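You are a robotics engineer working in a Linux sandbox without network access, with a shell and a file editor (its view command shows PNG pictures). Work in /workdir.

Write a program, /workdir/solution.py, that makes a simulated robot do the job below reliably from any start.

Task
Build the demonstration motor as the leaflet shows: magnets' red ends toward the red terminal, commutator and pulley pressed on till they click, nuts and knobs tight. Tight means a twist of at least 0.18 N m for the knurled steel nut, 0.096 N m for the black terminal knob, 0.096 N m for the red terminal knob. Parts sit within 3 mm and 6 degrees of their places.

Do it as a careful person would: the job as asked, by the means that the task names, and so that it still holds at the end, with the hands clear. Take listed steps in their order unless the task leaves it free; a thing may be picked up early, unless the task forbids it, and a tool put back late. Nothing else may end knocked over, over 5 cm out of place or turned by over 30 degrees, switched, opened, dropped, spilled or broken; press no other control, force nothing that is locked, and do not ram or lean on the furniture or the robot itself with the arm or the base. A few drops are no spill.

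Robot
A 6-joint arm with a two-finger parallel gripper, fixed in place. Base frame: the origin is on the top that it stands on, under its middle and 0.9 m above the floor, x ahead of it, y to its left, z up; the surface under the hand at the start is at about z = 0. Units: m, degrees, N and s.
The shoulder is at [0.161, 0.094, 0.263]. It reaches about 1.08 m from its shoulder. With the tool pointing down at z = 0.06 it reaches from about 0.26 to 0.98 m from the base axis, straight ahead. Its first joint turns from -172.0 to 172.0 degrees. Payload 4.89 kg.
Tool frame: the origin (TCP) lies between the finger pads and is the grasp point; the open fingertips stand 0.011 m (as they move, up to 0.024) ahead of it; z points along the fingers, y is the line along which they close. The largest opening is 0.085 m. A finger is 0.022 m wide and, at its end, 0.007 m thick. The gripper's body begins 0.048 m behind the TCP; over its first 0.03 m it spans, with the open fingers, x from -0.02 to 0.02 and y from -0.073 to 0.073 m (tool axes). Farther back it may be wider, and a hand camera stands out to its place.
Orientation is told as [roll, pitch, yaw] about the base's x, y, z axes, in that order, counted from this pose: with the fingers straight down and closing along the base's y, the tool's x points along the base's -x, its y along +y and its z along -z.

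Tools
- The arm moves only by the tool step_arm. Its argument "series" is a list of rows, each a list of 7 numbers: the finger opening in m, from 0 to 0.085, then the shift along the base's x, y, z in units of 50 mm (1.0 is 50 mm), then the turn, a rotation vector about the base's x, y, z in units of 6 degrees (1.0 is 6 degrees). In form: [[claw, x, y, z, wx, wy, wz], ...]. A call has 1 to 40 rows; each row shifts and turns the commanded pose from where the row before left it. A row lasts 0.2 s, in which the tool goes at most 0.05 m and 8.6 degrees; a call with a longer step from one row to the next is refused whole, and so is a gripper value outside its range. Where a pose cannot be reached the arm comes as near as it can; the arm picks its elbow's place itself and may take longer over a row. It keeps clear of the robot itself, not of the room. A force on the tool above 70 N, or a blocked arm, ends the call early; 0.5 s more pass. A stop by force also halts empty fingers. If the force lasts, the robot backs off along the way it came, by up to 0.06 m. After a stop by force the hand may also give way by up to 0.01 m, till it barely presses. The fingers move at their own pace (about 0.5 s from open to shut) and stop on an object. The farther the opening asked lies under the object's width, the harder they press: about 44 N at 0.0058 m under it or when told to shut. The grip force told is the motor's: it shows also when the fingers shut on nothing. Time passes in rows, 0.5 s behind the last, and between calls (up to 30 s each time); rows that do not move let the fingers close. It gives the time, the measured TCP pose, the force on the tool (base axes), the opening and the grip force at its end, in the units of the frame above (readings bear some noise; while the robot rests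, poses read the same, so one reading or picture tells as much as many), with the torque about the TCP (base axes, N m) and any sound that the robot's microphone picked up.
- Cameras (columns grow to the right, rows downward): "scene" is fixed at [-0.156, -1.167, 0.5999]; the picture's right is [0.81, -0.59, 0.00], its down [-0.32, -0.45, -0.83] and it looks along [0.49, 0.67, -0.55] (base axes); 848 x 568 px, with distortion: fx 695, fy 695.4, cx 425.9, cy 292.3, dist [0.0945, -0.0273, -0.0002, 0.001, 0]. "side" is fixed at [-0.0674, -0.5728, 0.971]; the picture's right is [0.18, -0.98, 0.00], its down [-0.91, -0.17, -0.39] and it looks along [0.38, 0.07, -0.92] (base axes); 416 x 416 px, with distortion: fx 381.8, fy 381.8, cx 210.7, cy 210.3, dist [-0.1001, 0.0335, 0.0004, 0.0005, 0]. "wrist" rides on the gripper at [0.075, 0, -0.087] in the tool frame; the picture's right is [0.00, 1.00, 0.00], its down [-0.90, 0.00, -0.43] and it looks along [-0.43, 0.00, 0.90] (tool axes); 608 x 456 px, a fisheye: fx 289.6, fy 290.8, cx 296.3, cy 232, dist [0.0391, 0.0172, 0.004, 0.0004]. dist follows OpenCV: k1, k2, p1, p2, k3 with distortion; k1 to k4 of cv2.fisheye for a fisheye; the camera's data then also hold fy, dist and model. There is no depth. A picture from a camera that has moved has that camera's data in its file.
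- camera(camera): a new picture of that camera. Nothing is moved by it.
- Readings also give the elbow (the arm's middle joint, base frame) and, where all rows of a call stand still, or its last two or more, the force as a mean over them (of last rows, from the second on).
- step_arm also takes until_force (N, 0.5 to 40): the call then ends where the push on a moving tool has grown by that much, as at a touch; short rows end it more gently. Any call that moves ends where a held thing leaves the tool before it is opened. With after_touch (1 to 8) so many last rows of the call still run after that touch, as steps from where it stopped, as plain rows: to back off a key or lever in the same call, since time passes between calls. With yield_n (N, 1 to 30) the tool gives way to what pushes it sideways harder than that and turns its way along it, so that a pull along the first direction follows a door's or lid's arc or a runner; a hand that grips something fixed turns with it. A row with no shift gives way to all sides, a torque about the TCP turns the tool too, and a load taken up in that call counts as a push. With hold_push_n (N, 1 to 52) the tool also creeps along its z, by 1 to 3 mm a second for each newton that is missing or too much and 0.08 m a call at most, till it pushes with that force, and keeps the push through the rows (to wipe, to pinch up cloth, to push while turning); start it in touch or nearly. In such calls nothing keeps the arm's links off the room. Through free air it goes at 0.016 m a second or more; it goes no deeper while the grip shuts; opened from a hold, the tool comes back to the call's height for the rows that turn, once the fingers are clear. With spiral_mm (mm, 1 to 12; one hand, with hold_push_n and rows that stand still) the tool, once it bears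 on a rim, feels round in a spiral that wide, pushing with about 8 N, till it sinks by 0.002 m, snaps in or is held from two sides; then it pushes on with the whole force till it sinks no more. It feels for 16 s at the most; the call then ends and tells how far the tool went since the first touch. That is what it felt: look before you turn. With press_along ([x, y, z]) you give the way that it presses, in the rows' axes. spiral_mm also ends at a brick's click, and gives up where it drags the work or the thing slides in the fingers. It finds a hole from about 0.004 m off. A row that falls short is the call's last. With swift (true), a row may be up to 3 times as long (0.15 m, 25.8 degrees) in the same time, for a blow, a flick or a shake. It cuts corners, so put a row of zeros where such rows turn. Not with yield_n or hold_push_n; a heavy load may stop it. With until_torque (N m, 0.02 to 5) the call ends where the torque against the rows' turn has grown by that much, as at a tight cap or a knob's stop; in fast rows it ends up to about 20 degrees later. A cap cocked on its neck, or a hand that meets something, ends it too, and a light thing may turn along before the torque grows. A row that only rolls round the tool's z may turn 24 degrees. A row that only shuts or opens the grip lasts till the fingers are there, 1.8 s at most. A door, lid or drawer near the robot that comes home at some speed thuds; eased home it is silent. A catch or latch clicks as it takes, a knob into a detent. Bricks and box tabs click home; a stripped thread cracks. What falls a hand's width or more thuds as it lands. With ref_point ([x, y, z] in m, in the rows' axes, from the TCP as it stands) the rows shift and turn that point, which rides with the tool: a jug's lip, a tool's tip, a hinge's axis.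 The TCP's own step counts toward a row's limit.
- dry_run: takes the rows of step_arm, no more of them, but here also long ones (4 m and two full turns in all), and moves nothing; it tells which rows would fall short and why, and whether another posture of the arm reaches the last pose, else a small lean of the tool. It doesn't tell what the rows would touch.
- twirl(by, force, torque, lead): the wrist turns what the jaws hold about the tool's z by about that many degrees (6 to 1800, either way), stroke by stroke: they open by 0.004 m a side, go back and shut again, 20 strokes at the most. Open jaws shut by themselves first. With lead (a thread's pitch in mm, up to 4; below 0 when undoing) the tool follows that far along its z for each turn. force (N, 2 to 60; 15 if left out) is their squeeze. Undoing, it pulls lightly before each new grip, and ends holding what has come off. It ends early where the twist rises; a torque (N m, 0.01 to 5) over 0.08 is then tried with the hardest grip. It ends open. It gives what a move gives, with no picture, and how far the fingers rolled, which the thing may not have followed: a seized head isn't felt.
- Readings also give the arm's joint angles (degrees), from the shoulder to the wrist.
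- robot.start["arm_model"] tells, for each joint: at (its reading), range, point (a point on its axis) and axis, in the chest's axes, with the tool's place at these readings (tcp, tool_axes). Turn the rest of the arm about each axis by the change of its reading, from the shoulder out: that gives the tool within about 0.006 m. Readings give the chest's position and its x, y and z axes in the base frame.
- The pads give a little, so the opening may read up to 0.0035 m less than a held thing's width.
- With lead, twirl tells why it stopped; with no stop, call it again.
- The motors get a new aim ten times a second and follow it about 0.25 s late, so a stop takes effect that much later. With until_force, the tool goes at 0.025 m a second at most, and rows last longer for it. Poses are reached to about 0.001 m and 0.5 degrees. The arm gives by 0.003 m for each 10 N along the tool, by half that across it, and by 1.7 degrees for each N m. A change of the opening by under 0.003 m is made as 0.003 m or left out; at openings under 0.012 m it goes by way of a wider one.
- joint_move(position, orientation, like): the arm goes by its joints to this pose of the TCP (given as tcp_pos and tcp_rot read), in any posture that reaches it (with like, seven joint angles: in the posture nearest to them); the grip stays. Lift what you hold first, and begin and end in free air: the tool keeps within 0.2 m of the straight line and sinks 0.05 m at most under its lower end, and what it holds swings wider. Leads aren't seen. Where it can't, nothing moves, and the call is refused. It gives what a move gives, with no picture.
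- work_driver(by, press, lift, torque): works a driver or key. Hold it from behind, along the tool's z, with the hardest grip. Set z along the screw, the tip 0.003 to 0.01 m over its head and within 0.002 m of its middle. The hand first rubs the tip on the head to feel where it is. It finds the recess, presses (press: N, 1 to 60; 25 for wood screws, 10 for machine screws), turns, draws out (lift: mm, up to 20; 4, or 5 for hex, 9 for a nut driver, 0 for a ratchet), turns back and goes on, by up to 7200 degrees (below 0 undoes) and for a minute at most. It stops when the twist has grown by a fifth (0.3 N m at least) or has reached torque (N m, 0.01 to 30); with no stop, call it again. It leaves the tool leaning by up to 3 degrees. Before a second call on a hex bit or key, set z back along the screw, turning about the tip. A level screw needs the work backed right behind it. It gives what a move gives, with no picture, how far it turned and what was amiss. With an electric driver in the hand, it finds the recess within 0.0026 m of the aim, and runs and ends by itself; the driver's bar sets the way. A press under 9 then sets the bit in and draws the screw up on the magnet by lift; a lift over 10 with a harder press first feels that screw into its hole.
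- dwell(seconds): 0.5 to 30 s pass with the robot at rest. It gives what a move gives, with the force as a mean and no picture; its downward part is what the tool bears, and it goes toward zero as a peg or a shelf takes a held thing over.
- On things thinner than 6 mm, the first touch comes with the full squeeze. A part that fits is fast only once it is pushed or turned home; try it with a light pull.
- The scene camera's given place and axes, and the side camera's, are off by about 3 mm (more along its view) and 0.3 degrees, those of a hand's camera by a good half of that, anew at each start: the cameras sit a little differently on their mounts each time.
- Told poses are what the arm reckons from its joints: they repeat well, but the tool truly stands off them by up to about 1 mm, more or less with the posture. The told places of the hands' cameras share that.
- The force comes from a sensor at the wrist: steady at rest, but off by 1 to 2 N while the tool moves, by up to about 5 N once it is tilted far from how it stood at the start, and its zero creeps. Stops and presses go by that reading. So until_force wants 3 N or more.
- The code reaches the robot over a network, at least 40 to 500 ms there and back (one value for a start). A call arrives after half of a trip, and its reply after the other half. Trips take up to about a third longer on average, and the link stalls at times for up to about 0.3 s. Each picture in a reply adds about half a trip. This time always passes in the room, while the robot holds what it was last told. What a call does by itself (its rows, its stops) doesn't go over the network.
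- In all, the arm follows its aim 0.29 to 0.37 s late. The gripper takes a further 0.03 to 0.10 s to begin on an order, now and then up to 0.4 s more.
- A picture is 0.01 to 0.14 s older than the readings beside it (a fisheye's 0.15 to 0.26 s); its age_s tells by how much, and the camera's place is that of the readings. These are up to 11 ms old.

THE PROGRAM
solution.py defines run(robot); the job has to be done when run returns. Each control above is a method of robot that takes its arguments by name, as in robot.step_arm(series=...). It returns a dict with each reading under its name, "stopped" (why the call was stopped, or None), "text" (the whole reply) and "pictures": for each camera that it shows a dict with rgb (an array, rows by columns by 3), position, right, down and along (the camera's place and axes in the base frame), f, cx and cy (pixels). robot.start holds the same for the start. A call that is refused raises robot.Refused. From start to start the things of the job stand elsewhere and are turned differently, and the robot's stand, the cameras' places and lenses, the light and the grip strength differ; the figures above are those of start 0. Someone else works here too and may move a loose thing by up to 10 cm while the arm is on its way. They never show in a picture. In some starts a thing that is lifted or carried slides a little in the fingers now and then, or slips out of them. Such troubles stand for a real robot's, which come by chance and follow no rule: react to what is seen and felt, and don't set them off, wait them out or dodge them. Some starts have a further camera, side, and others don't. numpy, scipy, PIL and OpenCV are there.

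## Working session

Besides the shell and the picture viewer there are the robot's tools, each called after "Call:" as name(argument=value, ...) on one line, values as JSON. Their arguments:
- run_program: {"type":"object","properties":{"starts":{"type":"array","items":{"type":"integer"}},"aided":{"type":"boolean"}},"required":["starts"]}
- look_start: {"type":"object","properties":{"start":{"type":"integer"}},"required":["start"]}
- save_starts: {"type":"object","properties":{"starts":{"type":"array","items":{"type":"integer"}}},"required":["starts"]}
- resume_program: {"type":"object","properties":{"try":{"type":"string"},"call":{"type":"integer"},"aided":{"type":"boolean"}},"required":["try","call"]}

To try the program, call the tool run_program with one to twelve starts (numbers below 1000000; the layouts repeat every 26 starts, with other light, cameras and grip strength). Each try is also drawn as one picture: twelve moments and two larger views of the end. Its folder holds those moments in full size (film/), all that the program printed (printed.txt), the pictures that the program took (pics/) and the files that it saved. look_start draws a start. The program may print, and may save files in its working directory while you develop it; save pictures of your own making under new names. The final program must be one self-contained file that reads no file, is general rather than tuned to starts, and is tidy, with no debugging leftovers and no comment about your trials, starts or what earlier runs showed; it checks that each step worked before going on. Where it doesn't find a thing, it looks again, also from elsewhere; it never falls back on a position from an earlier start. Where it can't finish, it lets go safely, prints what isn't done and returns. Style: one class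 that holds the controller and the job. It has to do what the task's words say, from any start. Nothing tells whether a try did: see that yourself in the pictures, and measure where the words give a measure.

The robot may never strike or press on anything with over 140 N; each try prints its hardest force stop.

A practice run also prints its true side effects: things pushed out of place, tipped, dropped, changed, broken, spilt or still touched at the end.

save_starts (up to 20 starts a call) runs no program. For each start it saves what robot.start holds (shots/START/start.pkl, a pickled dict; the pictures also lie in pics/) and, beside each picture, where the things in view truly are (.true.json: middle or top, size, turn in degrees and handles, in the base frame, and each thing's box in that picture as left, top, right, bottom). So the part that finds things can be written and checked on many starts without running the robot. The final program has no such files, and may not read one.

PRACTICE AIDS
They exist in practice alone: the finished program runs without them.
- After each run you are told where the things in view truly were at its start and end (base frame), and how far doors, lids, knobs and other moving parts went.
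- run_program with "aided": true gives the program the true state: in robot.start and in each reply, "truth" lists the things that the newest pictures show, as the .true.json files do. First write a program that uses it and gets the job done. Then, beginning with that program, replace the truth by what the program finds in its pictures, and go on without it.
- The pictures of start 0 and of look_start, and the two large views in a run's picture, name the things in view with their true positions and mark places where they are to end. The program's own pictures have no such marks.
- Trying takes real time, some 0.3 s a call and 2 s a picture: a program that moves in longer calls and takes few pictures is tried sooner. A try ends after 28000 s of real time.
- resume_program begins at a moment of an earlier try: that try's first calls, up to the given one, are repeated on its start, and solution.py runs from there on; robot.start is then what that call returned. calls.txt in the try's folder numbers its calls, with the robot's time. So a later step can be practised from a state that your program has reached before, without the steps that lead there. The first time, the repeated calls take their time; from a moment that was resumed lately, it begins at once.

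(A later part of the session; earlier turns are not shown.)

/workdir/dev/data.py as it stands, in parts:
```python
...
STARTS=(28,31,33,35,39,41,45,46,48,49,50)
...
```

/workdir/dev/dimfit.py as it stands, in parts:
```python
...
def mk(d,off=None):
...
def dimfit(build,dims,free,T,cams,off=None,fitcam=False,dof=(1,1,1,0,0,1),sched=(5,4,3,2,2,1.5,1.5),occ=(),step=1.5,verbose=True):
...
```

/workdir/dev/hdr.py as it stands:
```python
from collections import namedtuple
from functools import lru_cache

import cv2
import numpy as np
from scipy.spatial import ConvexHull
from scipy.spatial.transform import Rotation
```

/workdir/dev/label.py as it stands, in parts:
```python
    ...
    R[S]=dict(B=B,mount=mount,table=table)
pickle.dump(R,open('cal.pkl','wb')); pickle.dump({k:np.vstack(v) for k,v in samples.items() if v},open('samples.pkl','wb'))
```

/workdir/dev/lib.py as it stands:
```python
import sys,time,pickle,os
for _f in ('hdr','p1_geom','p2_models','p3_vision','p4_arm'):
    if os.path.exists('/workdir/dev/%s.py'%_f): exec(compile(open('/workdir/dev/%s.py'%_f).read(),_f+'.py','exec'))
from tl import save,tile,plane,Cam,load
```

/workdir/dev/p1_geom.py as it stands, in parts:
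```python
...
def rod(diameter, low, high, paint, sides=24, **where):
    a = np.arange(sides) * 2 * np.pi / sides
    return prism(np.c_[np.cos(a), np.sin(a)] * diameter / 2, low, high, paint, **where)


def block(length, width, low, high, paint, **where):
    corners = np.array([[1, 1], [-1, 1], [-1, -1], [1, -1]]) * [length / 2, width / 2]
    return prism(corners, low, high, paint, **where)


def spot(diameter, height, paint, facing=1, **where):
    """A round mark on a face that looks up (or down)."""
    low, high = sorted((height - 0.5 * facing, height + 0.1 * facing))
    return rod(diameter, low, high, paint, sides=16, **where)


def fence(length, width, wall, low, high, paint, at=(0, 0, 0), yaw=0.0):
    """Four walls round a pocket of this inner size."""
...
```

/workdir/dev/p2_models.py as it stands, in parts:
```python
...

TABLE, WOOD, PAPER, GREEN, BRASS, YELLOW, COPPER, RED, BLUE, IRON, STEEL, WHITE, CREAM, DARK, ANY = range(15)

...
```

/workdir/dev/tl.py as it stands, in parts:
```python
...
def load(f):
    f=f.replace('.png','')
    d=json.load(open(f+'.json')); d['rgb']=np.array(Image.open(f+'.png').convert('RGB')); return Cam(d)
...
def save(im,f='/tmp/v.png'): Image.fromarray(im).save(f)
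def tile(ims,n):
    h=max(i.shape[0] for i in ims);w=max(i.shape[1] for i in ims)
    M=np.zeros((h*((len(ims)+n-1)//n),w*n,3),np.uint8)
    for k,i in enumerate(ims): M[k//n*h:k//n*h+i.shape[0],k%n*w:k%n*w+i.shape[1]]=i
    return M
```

```bash
cd /workdir/dev; cat > fitb3.py <<'E'
import dimfit as df
from data import *
R=pickle.load(open('cal.pkl','rb'))
def base(d):
    g=GREEN; top=20; P=[block(d['L'],d['W'],d['lo'],top,g)]
    P+=[rod(d['ringo'],top-1,d['ringh'],g),spot(d['ringi'],d['ringh'],g)]
    for s in (1,-1):
        P+=fence(d['shl'],d['shw'],d['wall'],top-1,d['shh'],g,at=(s*29,0,0))
        P+=fence(d['ml'],d['mw'],d['wall'],top-1,d['mh'],g,at=(s*d['mx'],0,0))
        P+=[block(d['ml']+1,d['mw']+1,top-1,38,g,at=(s*d['mx'],0,0))]
        P+=fence(d['bl'],d['bl'],d['wall'],top-1,d['bh'],g,at=(s*d['bx'],s*d['by'],0),yaw=50)
        P+=[rod(d['sd'],top-1,d['sh'],g,sides=12,at=(0,s*d['sy'],0))]
        P+=[rod(d['td'],top-1,d['th'],g,at=(s*d['tx'],d['ty'],0)),rod(d['pd'],top,d['ph'],g,sides=12,at=(s*d['tx'],d['ty'],0))]
        P+=[block(d['lab'],d['lab'],top-1,top+.1,g,at=(s*d['lx'],d['ly'],0))]
    return P
D=dict(lo=4,L=228,W=135,ringo=26.1,ringi=21.2,ringh=26,shl=17.85,shw=39.65,wall=2,shh=26,ml=56.7,mw=25.75,mh=41.7,mx=74,bl=19.7,bh=30,bx=37.28,by=44.43,sd=5.8,sh=121,sy=52,td=13.4,th=28,tx=96,ty=-48,pd=4.1,ph=39.7,lab=14,lx=76,ly=-54)
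out=[]
for S in STARTS[::2]+STARTS[1:6:2]:
    L=pickle.load(open('/workdir/runs/008_start%d/log.pkl'%S,'rb')); cams=[df.mk(L['views'][k]) for k in (0,1,2,3,5,9,10)]
    d,T,off,sh=df.dimfit(base,D,list(D),R[S]['B'],cams,R[S]['mount'],fitcam=True,dof=(1,1,0,0,0,1),sched=(2,1.5,1.5),step=4,verbose=False)
    out.append(np.r_[list(d.values()),off[:3]*1000,np.degrees(off[3:])])
out=np.array(out); print(' '.join('%s=%.2f(%.2f)'%a for a in zip(list(D)+list('xyzabc'),out.mean(0),out.std(0))))
E
time python fitb3.py
cat > gmm.py <<'E'
from data import *
S=pickle.load(open('samples.pkl','rb')); N='TABLE, WOOD, PAPER, GREEN, BRASS, YELLOW, COPPER, RED, BLUE, IRON, STEEL, WHITE, CREAM, DARK'.split(', ')
ims=[]
for p,f in S.items():
    im=np.full((300,600,3),255,np.uint8); f=f[np.random.permutation(len(f))[:3000]]
    col=np.clip(np.exp(np.c_[f[:,1],0*f[:,0],f[:,2]]+(f[:,0]-(f[:,1]+f[:,2])/3)[:,None])-10,0,255)
    for o in (0,300): cv2.line(im,(o,0),(o,300),(0,0,0))
    cv2.drawMarker(im,(int((.107+.7)*130),int((.7+.175)*130)),(255,0,255))
    for q,c in zip(f,col):
        cv2.circle(im,(int((q[1]+.7)*130),int((.7-q[2])*130)),1,[int(k*.8) for k in c],-1); cv2.circle(im,(300+int((q[1]-q[2]+1)*100),int((5.7-q[0])*90)),1,[int(k*.8) for k in c],-1)
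    cv2.putText(im,'%s %d'%(N[p],len(S[p])),(5,15),0,.5,(0,0,0)); ims.append(im)
save(tile(ims,3))
E
python gmm.py
```

```text
lo=5.00(0.75) L=229.26(0.29) W=135.44(0.18) ringo=26.25(0.11) ringi=20.81(0.29) ringh=26.70(0.20) shl=17.52(0.18) shw=39.39(0.28) wall=2.32(0.19) shh=26.77(0.17) ml=56.56(0.14) mw=25.53(0.21) mh=42.75(0.24) mx=74.04(0.09) bl=19.32(0.36) bh=30.84(0.21) bx=37.30(0.07) by=44.39(0.09) sd=5.40(0.22) sh=122.22(0.47) sy=51.80(0.10) td=13.37(0.12) th=27.84(0.14) tx=96.05(0.15) ty=-48.11(0.09) pd=3.95(0.20) ph=39.72(0.29) lab=14.14(0.10) lx=76.26(0.12) ly=-54.12(0.07) x=0.40(0.79) y=0.08(1.29) z=-2.92(1.60) a=-0.16(0.19) b=0.02(0.09) c=-0.00(0.17)
real	2m7.027s
user	4m6.264s
sys	0m2.636s
```

View /tmp/v.png

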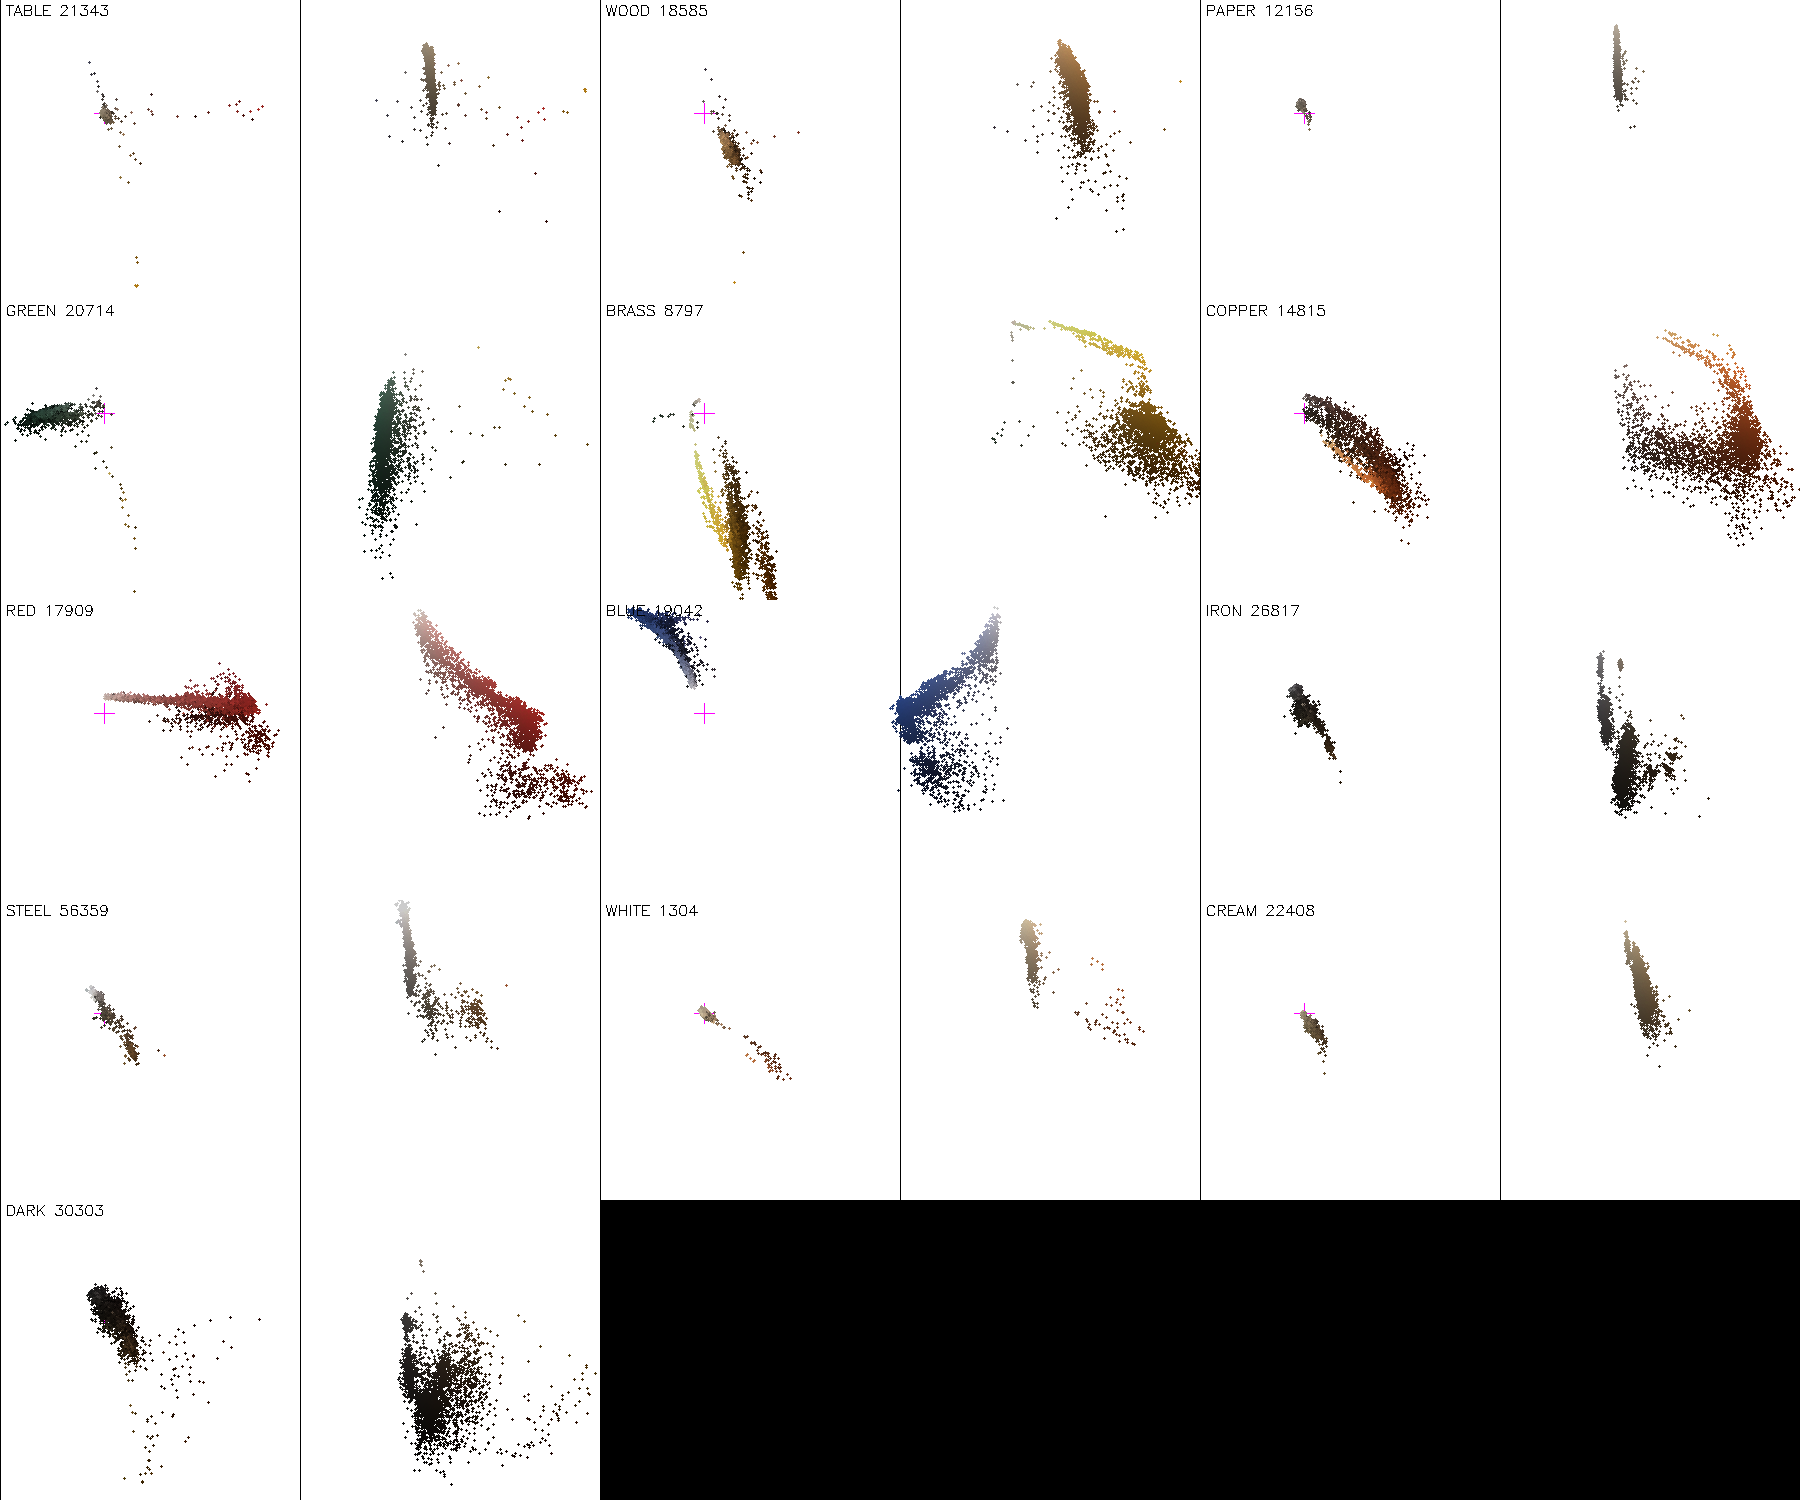

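```bash
cd /workdir; ls; ls dev; wc -l dev/*.py; cat dev/hdr.py dev/p1_geom.py
```

```text
dev
pics
runs
shots
solution.py
start0
base.pkl
cal.pkl
data.py
dimfit.py
e1.py
e2.py
exp0.py
fitb2.py
fitb3.py
fitbase.py
fitobs.py
fitobs2.py
fitobs3.py
fitparts.py
gmm.py
handchk.py
hdr.py
label.py
lib.py
mke.sh
mosaic.py
p1_geom.py
p2_models.py
p3_vision.py
p4_arm.py
samples.pkl
survey0.py
tl.py
   23 dev/data.py
   72 dev/dimfit.py
    9 dev/e1.py
    7 dev/e2.py
   69 dev/exp0.py
   13 dev/fitb2.py
   22 dev/fitb3.py
   21 dev/fitbase.py
   15 dev/fitobs.py
   19 dev/fitobs2.py
   19 dev/fitobs3.py
   48 dev/fitparts.py
   12 dev/gmm.py
   10 dev/handchk.py
    8 dev/hdr.py
   35 dev/label.py
    4 dev/lib.py
   16 dev/mosaic.py
  227 dev/p1_geom.py
  138 dev/p2_models.py
  209 dev/p3_vision.py
  121 dev/p4_arm.py
   44 dev/survey0.py
   52 dev/tl.py
 1213 total
from collections import namedtuple
from functools import lru_cache

import cv2
import numpy as np
from scipy.spatial import ConvexHull
from scipy.spatial.transform import Rotation

MM = 0.001
UP = np.array([0.0, 0.0, 1.0])


# ---------------------------------------------------------------- poses

def frame(place=(0, 0, 0), turn=(0, 0, 0)):
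    """4 x 4 pose from a place and a rotation vector in degrees."""
    pose = np.eye(4)
    pose[:3, :3] = cv2.Rodrigues(np.radians(np.asarray(turn, float)))[0]
    pose[:3, 3] = place
    return pose


def flat(x=0.0, y=0.0, z=0.0, yaw=0.0):
    return frame((x, y, z), (0, 0, yaw))


def inverse(pose):
    return np.linalg.inv(pose)


def apply(pose, points):
    return np.asarray(points, float) @ pose[:3, :3].T + pose[:3, 3]


def shifted(pose, by):
    moved = pose.copy()
    moved[:3, 3] += by
    return moved


def turned(pose, turn, about):
    """The pose turned by a rotation vector (degrees) about a point."""
    return frame(about, turn) @ frame(-np.asarray(about, float)) @ pose


def turn_between(a, b):
    return Rotation.from_matrix(b[:3, :3] @ a[:3, :3].T).as_rotvec(degrees=True)


def yaw_of(pose):
    return np.degrees(np.arctan2(pose[1, 0], pose[0, 0]))


def tilt_of(pose):
    return np.degrees(np.arccos(np.clip(pose[2, 2], -1, 1)))


def wrapped(angle):
    return (angle + 180) % 360 - 180


def norm(v):
    return np.linalg.norm(v, axis=-1)


def unit(v):
    return v / (norm(v)[..., None] + 1e-12)


def sphere(count):
    """Directions spread evenly over the sphere."""
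    k = np.arange(count) + 0.5
    z = 1 - 2 * k / count
    a = k * np.pi * (3 - np.sqrt(5))
    return np.c_[np.sqrt(1 - z * z) * np.cos(a), np.sqrt(1 - z * z) * np.sin(a), z]


# ---------------------------------------------------------------- shapes (drawn in mm)

Prism = namedtuple("Prism", "outline low high paint cap pose")


def prism(outline, low, high, paint, cap=None, at=(0, 0, 0), turn=(0, 0, 0)):
    return Prism(np.asarray(outline, float) * MM, low * MM, high * MM, paint, cap or paint,
                 frame(np.asarray(at) * MM, turn))


def rod(diameter, low, high, paint, sides=24, **where):
    a = np.arange(sides) * 2 * np.pi / sides
    return prism(np.c_[np.cos(a), np.sin(a)] * diameter / 2, low, high, paint, **where)


def block(length, width, low, high, paint, **where):
    corners = np.array([[1, 1], [-1, 1], [-1, -1], [1, -1]]) * [length / 2, width / 2]
    return prism(corners, low, high, paint, **where)


def spot(diameter, height, paint, facing=1, **where):
    """A round mark on a face that looks up (or down)."""
    low, high = sorted((height - 0.5 * facing, height + 0.1 * facing))
    return rod(diameter, low, high, paint, sides=16, **where)


def fence(length, width, wall, low, high, paint, at=(0, 0, 0), yaw=0.0):
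    """Four walls round a pocket of this inner size."""
    place = flat(*at, yaw)
    walls = []
    for side in (1, -1):
        walls.append(block(wall, width + 2 * wall, low, high, paint, turn=(0, 0, yaw),
                           at=apply(place, (side * (length + wall) / 2, 0, 0))))
        walls.append(block(length + wall, wall, low, high - 0.05, paint, turn=(0, 0, yaw),
                           at=apply(place, (0, side * (width + wall) / 2, 0))))
    return walls


class Solid:
    """Convex pieces, each given by its bounding planes."""

    def __init__(self, hulls):
        self.hulls = hulls
        self.planes = np.vstack(hulls)
        self.first_plane = np.cumsum([0] + [len(hull) for hull in hulls[:-1]])

    def piece_distances(self, points):
        return np.maximum.reduceat(points @ self.planes[:, :3].T + self.planes[:, 3], self.first_plane, axis=1)

    def distance(self, points):
        """Lower bound of each point's distance from the body; negative inside."""
        return self.piece_distances(points).min(1)

    def hides(self, points, eye, owner=None):
        """Which of the points the body hides from the eye; a point's own piece doesn't count."""
        if not len(points):
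            return np.zeros(0, bool)
        height = points @ self.planes[:, :3].T + self.planes[:, 3] + 0.3 * MM
        climb = (eye - points) @ self.planes[:, :3].T
        crossing = -height / np.where(np.abs(climb) < 1e-9, 1e-9, climb)
        falling = climb <= -1e-9
        enter = np.maximum.reduceat(np.where(falling, crossing, 0.0), self.first_plane, axis=1)
        leave = np.minimum.reduceat(np.where(falling, 1.0, crossing), self.first_plane, axis=1)
        through = np.maximum(enter, 0) < np.minimum(leave, 1)
        if owner is not None:
            through[np.arange(len(points)), owner] = False
        return through.any(1)


class Shape(Solid):
    """A rigid body made of prisms, with samples of its edges and of its painted faces."""

    def __init__(self, prisms, step=1.5):
        super().__init__([self.bounding_planes(p) for p in prisms])
        self.prisms = prisms
        self.corners = [apply(p.pose, [(*xy, z) for xy in p.outline for z in (p.low, p.high)]) for p in prisms]
        self.centres = np.array([corners.mean(0) for corners in self.corners])
        self.radii = np.array([norm(corners - corners.mean(0)).max() for corners in self.corners])
        self.edges = self.outer([self.edge_samples(p, step * MM) for p in prisms])
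        self.faces = self.outer([self.face_samples(p, step * MM) for p in prisms])
        self.points = np.vstack(self.corners)
        self.low, self.high = self.points.min(0), self.points.max(0)
        self.middle = (self.low + self.high) / 2
        self.radius = norm(self.points - self.middle).max()

    @staticmethod
    def bounding_planes(p):
        hull = ConvexHull(p.outline).equations
        normals = np.vstack([np.c_[hull[:, :2], np.zeros(len(hull))], UP, -UP]) @ p.pose[:3, :3].T
        return np.c_[normals, np.r_[hull[:, 2], -p.high, p.low] - normals @ p.pose[:3, 3]]

    @staticmethod
    def spread(length, step):
        count = max(1, int(round(length / step)))
        return (np.arange(count) + 0.5) / count

    @classmethod
    def edge_samples(cls, p, step):
        corners = np.c_[p.outline, np.zeros(len(p.outline))]
        sides = np.roll(corners, -1, 0) - corners
        outward = unit(np.cross(sides, UP))
        rows = []
        for i, (corner, side) in enumerate(zip(corners, sides)):
            for start, run, left, right in ((corner + p.high * UP, side, outward[i], UP),
                                            (corner + p.low * UP, side, outward[i], -UP),
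                                            (corner + p.low * UP, (p.high - p.low) * UP, outward[i - 1], outward[i])):
                t = cls.spread(norm(run), step)
                rows += [np.r_[start + k * run, run / len(t), left, right] for k in t]
        rows = np.array(rows)
        turn = p.pose[:3, :3].T
        return dict(point=apply(p.pose, rows[:, :3]), run=rows[:, 3:6] @ turn,
                    left=rows[:, 6:9] @ turn, right=rows[:, 9:] @ turn)

    @classmethod
    def face_samples(cls, p, step):
        corners = np.c_[p.outline, np.zeros(len(p.outline))]
        points, areas, paints = [], [], []
        heights = p.low + (p.high - p.low) * cls.spread(p.high - p.low, step)
        for corner, side in zip(corners, np.roll(corners, -1, 0) - corners):
            t = cls.spread(norm(side), step)
            points += [corner + k * side + z * UP for k in t for z in heights]
            count = len(t) * len(heights)
            areas += [np.cross(side, UP) * (p.high - p.low) / count] * count
            paints += [p.paint] * count
        low, size = p.outline.min(0), np.ptp(p.outline, axis=0)
        contour = (p.outline / MM).astype(np.float32)
        grid = [low + size * (a, b) for a in cls.spread(size[0], step) for b in cls.spread(size[1], step)]
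        grid = [g for g in grid if cv2.pointPolygonTest(contour, tuple(g / MM), False) > 0]
        for z, facing in ((p.high, 1), (p.low, -1)):
            points += [np.r_[g, z] for g in grid]
            areas += [facing * UP * cv2.contourArea(contour) * MM * MM / len(grid)] * len(grid)
            paints += [p.cap] * len(grid)
        return dict(point=apply(p.pose, points), area=np.array(areas) @ p.pose[:3, :3].T, paint=np.array(paints))

    def outer(self, samples):
        """Joins the prisms' samples and drops those that lie inside another prism."""
        owner = np.concatenate([np.full(len(s["point"]), i) for i, s in enumerate(samples)])
        joined = {key: np.concatenate([s[key] for s in samples]) for key in samples[0]}
        depth = self.piece_distances(joined["point"])
        depth[np.arange(len(owner)), owner] = 1
        keep = depth.min(1) > -0.02 * MM
        return {key: value[keep] for key, value in dict(joined, owner=owner).items()}

    def drawn_edges(self, eye):
        """Indices of the edge samples that show as an outline or a crease from the eye."""
        e = self.edges
        sight = eye - e["point"]
        left, right = (sight * e["left"]).sum(1) > 0, (sight * e["right"]).sum(1) > 0
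        sharp = (e["left"] * e["right"]).sum(1) < 0.85
        drawn = np.flatnonzero((left != right) | (sharp & left & right))
        return drawn[~self.hides(e["point"][drawn], eye, e["owner"][drawn])]


    def shown_faces(self, eye):
        """Indices of the face samples that show from the eye."""
        f = self.faces
        facing = np.flatnonzero(((eye - f["point"]) * f["area"]).sum(1) > 0)
        return facing[~self.hides(f["point"][facing], eye, f["owner"][facing])]
```

```bash
cd /workdir; cat dev/p2_models.py
```

```text
# ---------------------------------------------------------------- the kit and the bench (mm)

TABLE, WOOD, PAPER, GREEN, BRASS, YELLOW, COPPER, RED, BLUE, IRON, STEEL, WHITE, CREAM, DARK, ANY = range(15)

PLATE = 20.0
BRUSH_ANGLE = 50.0
BRUSH_PLACES = [side * 58 * np.array([np.cos(np.radians(BRUSH_ANGLE)), np.sin(np.radians(BRUSH_ANGLE))])
                for side in (1, -1)]


def base_prisms():
    """The base: x runs toward the red terminal, y away from the terminals."""
    prisms = [block(228, 134.5, PLATE - 16, PLATE, GREEN), rod(26.1, PLATE - 1, PLATE + 6, GREEN),
              spot(21.2, PLATE + 6, GREEN)]
    for side, brush_place in zip((1, -1), BRUSH_PLACES):
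        prisms += fence(17.85, 39.65, 2, PLATE - 1, PLATE + 6, GREEN, at=(side * 29, 0, 0))
        prisms += fence(56.7, 25.75, 2, PLATE - 1, PLATE + 21.7, GREEN, at=(side * 74, 0, 0))
        prisms += fence(19.7, 19.7, 2, PLATE - 1, PLATE + 10, GREEN, at=(*brush_place, 0), yaw=BRUSH_ANGLE)
        prisms += [block(57.7, 26.7, PLATE - 1, PLATE + 18, GREEN, at=(side * 74, 0, 0)),
                   rod(5.8, PLATE - 1, PLATE + 101, STEEL, sides=12, at=(0, side * 52, 0)),
                   rod(13.4, PLATE - 1, PLATE + 8, BRASS, at=(side * 96, -48, 0)),
                   rod(4.1, PLATE, PLATE + 19.7, BRASS, sides=12, at=(side * 96, -48, 0)),
                   block(14, 14, PLATE - 1, PLATE + 0.1, RED if side > 0 else DARK, at=(side * 76, -54, 0))]
    return prisms


def shoe_prisms():
    hollow = [(-8 + 4 * (1 - (y / 13) ** 2), y) for y in np.linspace(13, -13, 7)]
    return [prism([(8, -18), (8, 18), (-8, 18)] + hollow + [(-8, -18)], 0, 46, IRON)]


BASE = Shape(base_prisms(), step=3)
LEAFLET = Shape([block(424, 3, 0, 297, ANY, at=(0, 1.5, 0), turn=(-29, 0, 0))], step=10)
BOARDS = [
    Shape([block(131, 279, 0, 9, WOOD), rod(16, 8, 25, WOOD, at=(36, 106, 0)), spot(8, 25, DARK, at=(36, 106, 0))], 4),
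    Shape([block(131, 279, 0, 9, WOOD), rod(20, 8, 17, WOOD, at=(-37.6, -55, 0)), spot(13, 17, DARK, at=(-37.6, -55, 0))]
          + [block(22, 22, 8, 19, WOOD, at=(-37.8, y, 0)) for y in (7.5, 62.5)]
          + [block(32, 8, 8, 18, WOOD, at=(38, y, 0)) for y in (-28, 28)], 4),
    Shape([block(105, 250, 0, 18, WOOD), block(34, 40, 17, 44, ANY, at=(26, 93, 0))]
          + [block(18, 38, 17, 44, ANY, at=(x, y, 0)) for x in (-26, 26) for y in (-93, -31, 31, 93)][:-1], 4)]

ALONG_X, ALONG_Y, ALONG_Z = np.eye(3)
HALF_TURNS = {"x": (180, 0, 0), "y": (0, 180, 0), "z": (0, 0, 180)}


class Kind:
    """A sort of part. Its frame has the origin in the middle of its underside and z up as it is fitted.

    pinches: (width, point between the fingers, line along which they close; None for any line round z).
    same: the half turns that leave it looking the same; "round" for any turn about z.
    """

    def __init__(self, name, prisms, pinches, same):
        self.name = name
        self.shape = Shape(prisms)
        self.pinches = [(width * MM, np.array(point) * MM, line) for width, point, line in pinches]
        self.round = "round" in same
        self.flips = [np.eye(4)] + [turned(np.eye(4), HALF_TURNS[axis], self.shape.middle)
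                                    for axis in same if axis in HALF_TURNS]


def knob_kind(name, paint):
    return Kind(name, [rod(20, 0, 16.3, paint), spot(6, 0, DARK, facing=-1)], [(20, (0, 0, 10), None)], ["round"])


CUP = Kind("bearing cup", [rod(18, 0, 20, BRASS), spot(8.4, 20, DARK)], [(18, (0, 0, 14), None)], ["round"])
SHOE = Kind("pole shoe", shoe_prisms(),
            [(36, (0, 0, z), ALONG_Y) for z in (34, 23, 12)] + [(16, (0, 0, z), ALONG_X) for z in (34, 12)]
            + [(46, (0, 0, 23), ALONG_Z)], ["x"])
MAGNET = Kind("bar magnet", [block(27.5, 21.6, 0, 16, paint, at=(x, 0, 0)) for x, paint in ((13.75, RED), (-13.75, BLUE))],
              [(21.6, (x, 0, 11), ALONG_Y) for x in (0, -12, 12)] + [(55, (0, 0, 8), ALONG_X), (16, (0, 0, 8), ALONG_Z)],
              ["x"])
ROTOR = Kind("rotor", [rod(6, 0, 118, STEEL, sides=12), rod(40.4, 24.5, 40, COPPER), rod(32.2, 20.5, 44.5, COPPER),
                       rod(12, 40, 47.5, WHITE)], [(6, (0, 0, z), None) for z in (104, 80, 60)] + [(40.4, (0, 0, 32), None)],
             ["round"])
COMMUTATOR = Kind("commutator", [rod(22.2, 0, 16, COPPER), spot(18.6, 16, WHITE), spot(8.6, 16.1, DARK)],
                  [(22.2, (0, 0, 10), None)], ["round"])
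BRUSH = Kind("brush holder", [block(16, 16, 0, 67, DARK), block(38.8, 5.8, 57, 62, BRASS, at=(-19.4, 0, 0)),
                              block(8, 6, 56.7, 62.3, IRON, at=(-42, 0, 0)), spot(7, 67.4, BRASS)],
             [(16, (0, 0, z), ALONG_Y) for z in (56, 36)] + [(16, (0, 0, 30), ALONG_X)], [])
PILLAR = Kind("pillar", [rod(16.2, 0, 78, CREAM), spot(7.5, 78, DARK), spot(7.5, 0, DARK, facing=-1)],
              [(16.2, (0, 0, z), None) for z in (66, 39, 12)], ["round", "x"])
BRIDGE = Kind("bridge", [block(24, 128, 0, 8, STEEL)]
              + [spot(size, z, DARK, facing=1 if z else -1, at=(0, y, 0))
                 for size, y in ((12.5, 0), (7, 52), (7, -52)) for z in (8, 0)],
              [(24, (0, y, 4), ALONG_X) for y in (0, -20, 20)] + [(8, (0, 20, 4), ALONG_Z)], ["x", "y", "z"])
BUSH = Kind("flanged bush", [rod(20, 7, 18, BRASS), rod(12, 0, 7.5, BRASS), spot(8, 18, DARK), spot(6.5, 0, DARK, facing=-1)],
            [(20, (0, 0, 14), None)], ["round"])
NUT = Kind("knurled nut", [rod(26.4, 4, 13, STEEL), rod(14, 0, 4.5, STEEL), spot(7.2, 13, DARK), spot(7.2, 0, DARK, facing=-1)],
           [(26.4, (0, 0, 9), None)], ["round"])
PULLEY = Kind("pulley", [rod(36, 14.5, 18, YELLOW), rod(36, 8, 11.5, YELLOW), rod(33, 9, 17, DARK), rod(17, 0, 9, DARK)],
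              [(36, (0, 0, 13), None), (18, (0, 0, 9), ALONG_Z)], ["round"])
RED_KNOB = knob_kind("red knob", RED)
BLACK_KNOB = knob_kind("black knob", DARK)


class Thing:
    """A shape at a pose in the robot's frame."""

    def __init__(self, shape, pose, kind=None):
        self.shape, self.pose, self.kind = shape, pose, kind

    @property
    def middle(self):
        return apply(self.pose, self.shape.middle)


# ---------------------------------------------------------------- the hand

HAND_DOWN = np.diag([-1.0, 1.0, -1.0, 1.0])
FULLY_OPEN = 0.085


def tip_reach(opening):
    """How far the fingertips stand ahead of the TCP at this opening."""
    return np.sqrt(0.0571 ** 2 - (opening / 2 - 0.0049) ** 2) - 0.0325


@lru_cache(maxsize=None)
def hand_shape(opening_mm, whole=True):
    """The fingers in the tool frame; if whole, with the camera and the last link of the arm."""
    inner, tip = opening_mm / 2, tip_reach(opening_mm * MM) / MM
    wide, back = 60 + 0.12 * opening_mm, -66 - 0.15 * opening_mm
    finger = [([(inner, tip), (inner, tip - 38), (inner + 7, tip - 38), (inner + 7, tip)], 11),
              ([(inner + 6, tip - 4), (inner + 6, tip - 44), (inner + 13.5, tip - 44), (inner + 13.5, tip - 4)], 9),
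              ([(inner + 2, tip - 36), (inner + 2, tip - 50), (inner + 32, tip - 50), (inner + 32, tip - 42),
                (inner + 13.5, tip - 35)], 14),
              ([(inner + 2, tip - 40), (5, -80), (20, -86), (inner + 14, tip - 40)], 20),
              ([(inner + 20, tip - 45), (25, -90), (wide, back - 18), (wide + 2, back), (inner + 33, tip - 45)], 14)]
    prisms = [prism((np.array(outline) * [side, 1])[::side], -half, half, DARK, turn=[120 / 3 ** 0.5] * 3)
              for outline, half in finger for side in (1, -1)]
    prisms.append(block(40, 50, -80, -50, DARK))
    if whole:
        prisms += [rod(77, -160, -80, DARK), rod(88, -295, -159, DARK), block(21, 34, -118, -82, DARK, at=(-45.5, 0, 0)),
                   block(36, 32, -114, -78, DARK, at=(79, 0, 0)), block(30, 20, -128, -98, DARK, at=(50, 0, 0))]
    return Shape(prisms, step=5)
```

```bash
cd /workdir; cat dev/p3_vision.py
```

```text
# ---------------------------------------------------------------- pictures

TABLE_COLOUR = np.array([170.0, 152.0, 126.0])
SHADE_LOW, SHADE_STEP, SHADE_BINS = np.array([2.3, -0.9, -1.9]), np.array([0.15, 0.025, 0.025]), (26, 112, 120)
#PAINTS


def tones(rgb):
    """Brightness, and red and blue against green, all as logarithms."""
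    logs = np.log(rgb + 10.0)
    return np.stack([logs.mean(-1), logs[..., 0] - logs[..., 1], logs[..., 2] - logs[..., 1]], -1)


@lru_cache(maxsize=None)
def paint_table():
    """For each paint and shade: from -1, surely another paint, to 1, surely this one."""
    shades = SHADE_LOW + SHADE_STEP * (np.indices(SHADE_BINS).reshape(3, -1).T + 0.5)
    density = np.full((ANY, len(shades)), 1e-3)
    for paint, blobs in PAINTS.items():
        for share, *blob in blobs:
            middle, spread = np.array(blob[:3]), np.array(blob[3:])
            offness = (((shades - middle) / spread) ** 2).sum(1)
            density[paint] += share / 15.75 / spread.prod() * (1 + offness / 10) ** -6.5
    common = np.full(ANY, 0.02)
    common[[TABLE, WOOD, GREEN, PAPER]] = 0.45, 0.2, 0.1, 0.05
    odds = density / (common @ density + 0.01 - common[:, None] * density)
    return np.vstack([np.clip(np.log(odds) / 2.5, -1, 1), np.zeros(len(shades))]).astype(np.float32)


class View:
    """A picture with its camera. A picture of the hand's camera also knows the tool's pose and opening."""

    def __init__(self, picture, tool=None, opening=FULLY_OPEN):
        self.picture, self.tool, self.opening = picture, tool, opening
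        self.smooth = cv2.GaussianBlur(picture["rgb"].astype(np.float32), (0, 0), 0.6)
        self.focal = np.array([picture["f"], picture.get("fy", picture["f"])])
        self.centre = np.array([picture["cx"], picture["cy"]])
        self.lens = np.r_[picture.get("dist", []), np.zeros(5)]
        self.fisheye = picture.get("model") == "fisheye"
        self.size = np.array(self.smooth.shape[1::-1])
        self.shade = None
        self.mount(np.zeros(6))
        self.lit = np.zeros(self.size[::-1], np.uint8)
        self.lit[3:-3, 3:-3] = 1
        if self.fisheye:
            self.lit *= norm(np.indices(self.size).T - self.centre) < 1.06 * self.focal[0]
        self.clear = self.lit.copy()
        if tool is not None:
            for piece in hand_shape(round(opening / MM), False).corners:
                outline = cv2.convexHull(self.project(apply(tool, piece)).astype(np.int32))
                cv2.fillConvexPoly(self.clear, outline, 0)
                cv2.polylines(self.clear, [outline], True, 0, 11)

    def mount(self, offset):
        """Sets how the camera sits off its told place: a shift and a turn (radians) in its own axes."""
        told = Rotation.from_matrix(np.array([self.picture[k] for k in ("right", "down", "along")]).T)
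        self.eye = self.picture["position"] + told.apply(offset[:3])
        self.axes = (told * Rotation.from_rotvec(offset[3:])).as_matrix()

    def project(self, points):
        x, y, z = np.moveaxis((points - self.eye) @ self.axes, -1, 0)
        k = self.lens
        if self.fisheye:
            radius = np.hypot(x, y) + 1e-12
            angle = np.arctan2(radius, z)
            scale = angle / radius * np.polyval([k[3], k[2], k[1], k[0], 1], angle * angle)
            return np.stack([x * scale, y * scale], -1) * self.focal + self.centre
        x, y = (np.clip(v / np.maximum(z, 1e-6), -1.2, 1.2) for v in (x, y))
        square = x * x + y * y
        scale = np.polyval([k[4], k[1], k[0], 1], square)
        return np.stack([x * scale + 2 * k[2] * x * y + k[3] * (square + 2 * x * x),
                         y * scale + 2 * k[3] * x * y + k[2] * (square + 2 * y * y)], -1) * self.focal + self.centre

    def pixel(self, spots):
        """Index of the pixels at these spots; spots outside fall on the border, which is never clear."""
        column, row = (np.clip(spots[..., k] + 0.5, 0, self.size[k] - 1).astype(int) for k in (0, 1))
        return row, column

    def sees(self, points):
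        return self.clear[self.pixel(self.project(points))] > 0

    def balance(self, table):
        """Sorts the pixels into shades, given the colour that the table has for this camera."""
        rgb = self.smooth * (TABLE_COLOUR / table).astype(np.float32)
        first = tones(rgb[::4, ::4]) - tones(TABLE_COLOUR)
        bare = (norm(first[..., 1:]) < 0.04) & (np.abs(first[..., 0]) < 0.6) & (self.clear[::4, ::4] > 0)
        if bare.mean() > 0.03:
            rgb *= np.exp(-np.percentile(first[bare, 0], 70))
        bins = ((tones(rgb) - SHADE_LOW) / SHADE_STEP).astype(int)
        self.shade = np.ravel_multi_index(np.moveaxis(bins, -1, 0), SHADE_BINS, mode="clip").astype(np.int32)
        self.balanced = rgb

    def blockers(self, things, middle, radius):
        """The pieces of these things that may stand between the eye and a ball."""
        sight, hulls = middle - self.eye, []
        for thing in things:
            centres = apply(thing.pose, thing.shape.centres) - self.eye
            along = np.clip(centres @ sight / (sight @ sight), 0, 1)
            near = np.flatnonzero(norm(centres - along[:, None] * sight) < thing.shape.radii + radius)
            hulls += [thing.shape.hulls[k] @ inverse(thing.pose) for k in near]
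        return Solid(hulls) if hulls else None

    def edges_near(self, spots, normals, reach):
        """For each spot: how far along its normal the likeliest edge lies, and how plain it is (0 to 1)."""
        steps = np.arange(-reach - 1, reach + 1.01, 0.5)
        line = (spots[:, None] + steps[:, None] * normals[:, None]).astype(np.float32)
        profile = cv2.remap(self.smooth, line[..., 0], line[..., 1], cv2.INTER_CUBIC, borderMode=cv2.BORDER_REPLICATE)
        slope = norm(profile[:, 2:] - profile[:, :-2])
        before, here, after, steps = slope[:, :-2], slope[:, 1:-1], slope[:, 2:], steps[2:-2]
        merit = ((here >= before) & (here > after)) * np.sqrt(here) * np.exp(-(steps / reach) ** 2)
        best = np.arange(len(spots)), merit.argmax(1)
        bend = np.minimum((before - 2 * here + after)[best], -1e-6)
        offset = steps[best[1]] + np.clip(0.25 * (before - after)[best] / bend, -0.25, 0.25)
        contrast = (here[best] - 2.5) / (5 + 0.1 * profile.mean((1, 2)))
        return offset, np.clip(contrast, 0, 1) * (merit[best] > 0)


class Sighting:
    """One thing in one picture, with whatever may hide it."""

    def __init__(self, thing, view, others=(), held=False):
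        self.shape, self.view = thing.shape, view
        self.usable = view.lit if held else view.clear
        fingers = [Thing(hand_shape(round(view.opening / MM), False), view.tool)] if held else []
        self.blockers = view.blockers([*others, *fingers], thing.middle, thing.shape.radius + 5 * MM)

    def open_to_view(self, points):
        spots = self.view.project(points)
        seen = self.usable[self.view.pixel(spots)] > 0
        if self.blockers:
            seen[seen] = ~self.blockers.hides(points[seen], self.view.eye)
        return seen, spots[seen]

    def edges(self, pose, reach):
        """The visible edge samples: place, normal in the picture, length in pixels, offset found, plainness."""
        drawn = self.shape.drawn_edges(apply(inverse(pose), self.view.eye))
        points = apply(pose, self.shape.edges["point"][drawn])
        seen, spots = self.open_to_view(points)
        if not seen.any():
            return None
        points = points[seen]
        run = self.view.project(points + self.shape.edges["run"][drawn[seen]] @ pose[:3, :3].T) - spots
        normals = unit(run)[:, ::-1] * [1, -1]
        return points, normals, np.minimum(norm(run), 4), *self.view.edges_near(spots, normals, reach)

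    def match(self, pose):
        """Sums over the visible edges (length, length borne out) and faces (area, area of the right paint)."""
        found = self.edges(pose, 2.0)
        if found is None:
            return np.zeros(4)
        _, _, length, offset, plain = found
        faces, eye = self.shape.faces, apply(inverse(pose), self.view.eye)
        shown = self.shape.shown_faces(eye)
        seen, spots = self.open_to_view(apply(pose, faces["point"][shown]))
        shown = shown[seen]
        sight = eye - faces["point"][shown]
        area = (sight * faces["area"][shown]).sum(1) / norm(sight) ** 3 * self.view.focal.prod()
        paint = paint_table()[faces["paint"][shown], self.view.shade[self.view.pixel(spots)]]
        return np.array([length.sum(), length @ (plain * np.exp(-(offset / 1.2) ** 2)), area.sum(), area @ paint])


def likeness(sightings, pose):
    """How well the pictures bear out the edges (0 to 1) and the paint (-1 to 1) of a thing at this pose."""
    length, borne_out, area, painted = sum((s.match(pose) for s in sightings), np.zeros(4))
    return borne_out / (length + 10), painted / (area + 10)


def fit_edges(sightings, pose, spread, reaches, axes=np.eye(3), mount=None):
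    """Moves the pose till the shape's edges lie on those in the pictures.

    spread: how far it may be off along (mm) and about (degrees) the given axes. reaches: how many pixels far each
    round looks. With mount, the camera's own offset is found too and written into it.
    """
    shape = sightings[0].shape
    pivot, start = apply(pose, shape.middle), pose
    scale = np.r_[np.multiply(spread[:3], MM), np.radians(spread[3:]), np.repeat([2 * MM, 0.005], 3) * (mount is not None)]
    state = np.zeros(12)
    if mount is not None:
        state[6:] = mount / scale[6:]
    for reach in reaches:
        rows, offsets, weights = [], [], []
        for sighting in sightings:
            found, view = sighting.edges(pose, reach), sighting.view
            if found is None:
                continue
            points, normals, length, offset, plain = found
            spots = view.project(points + np.vstack([np.zeros(3), 1e-5 * np.eye(3)])[:, None])
            slope = ((spots[1:] - spots[0]) * normals).sum(-1).T / 1e-5
            rows.append(np.c_[slope @ axes, np.cross(points - apply(pose, shape.middle), slope) @ axes,
                              -slope @ view.axes, -np.cross(points - view.eye, slope) @ view.axes] * scale)
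            offsets.append(offset)
            weights.append(length * plain / 3)
        if not rows:
            break
        rows, offsets, weights = np.vstack(rows), np.concatenate(offsets), np.concatenate(weights)
        step = np.zeros(12)
        for tolerance in (0.8 * reach, 0.5 * reach, 0.3 * reach, 0.3 * reach):
            trust = weights / (1 + ((offsets - rows @ step) / tolerance) ** 2)
            step = np.linalg.solve(rows.T @ (rows * trust[:, None]) + np.eye(12), rows.T @ (trust * offsets) - state)
        state += step
        change = state * scale
        pose = shifted(turned(start, np.degrees(axes @ change[3:6]), pivot), axes @ change[:3])
        if mount is not None:
            mount[:] = change[6:]
            for sighting in sightings:
                sighting.view.mount(mount)
    return pose
```

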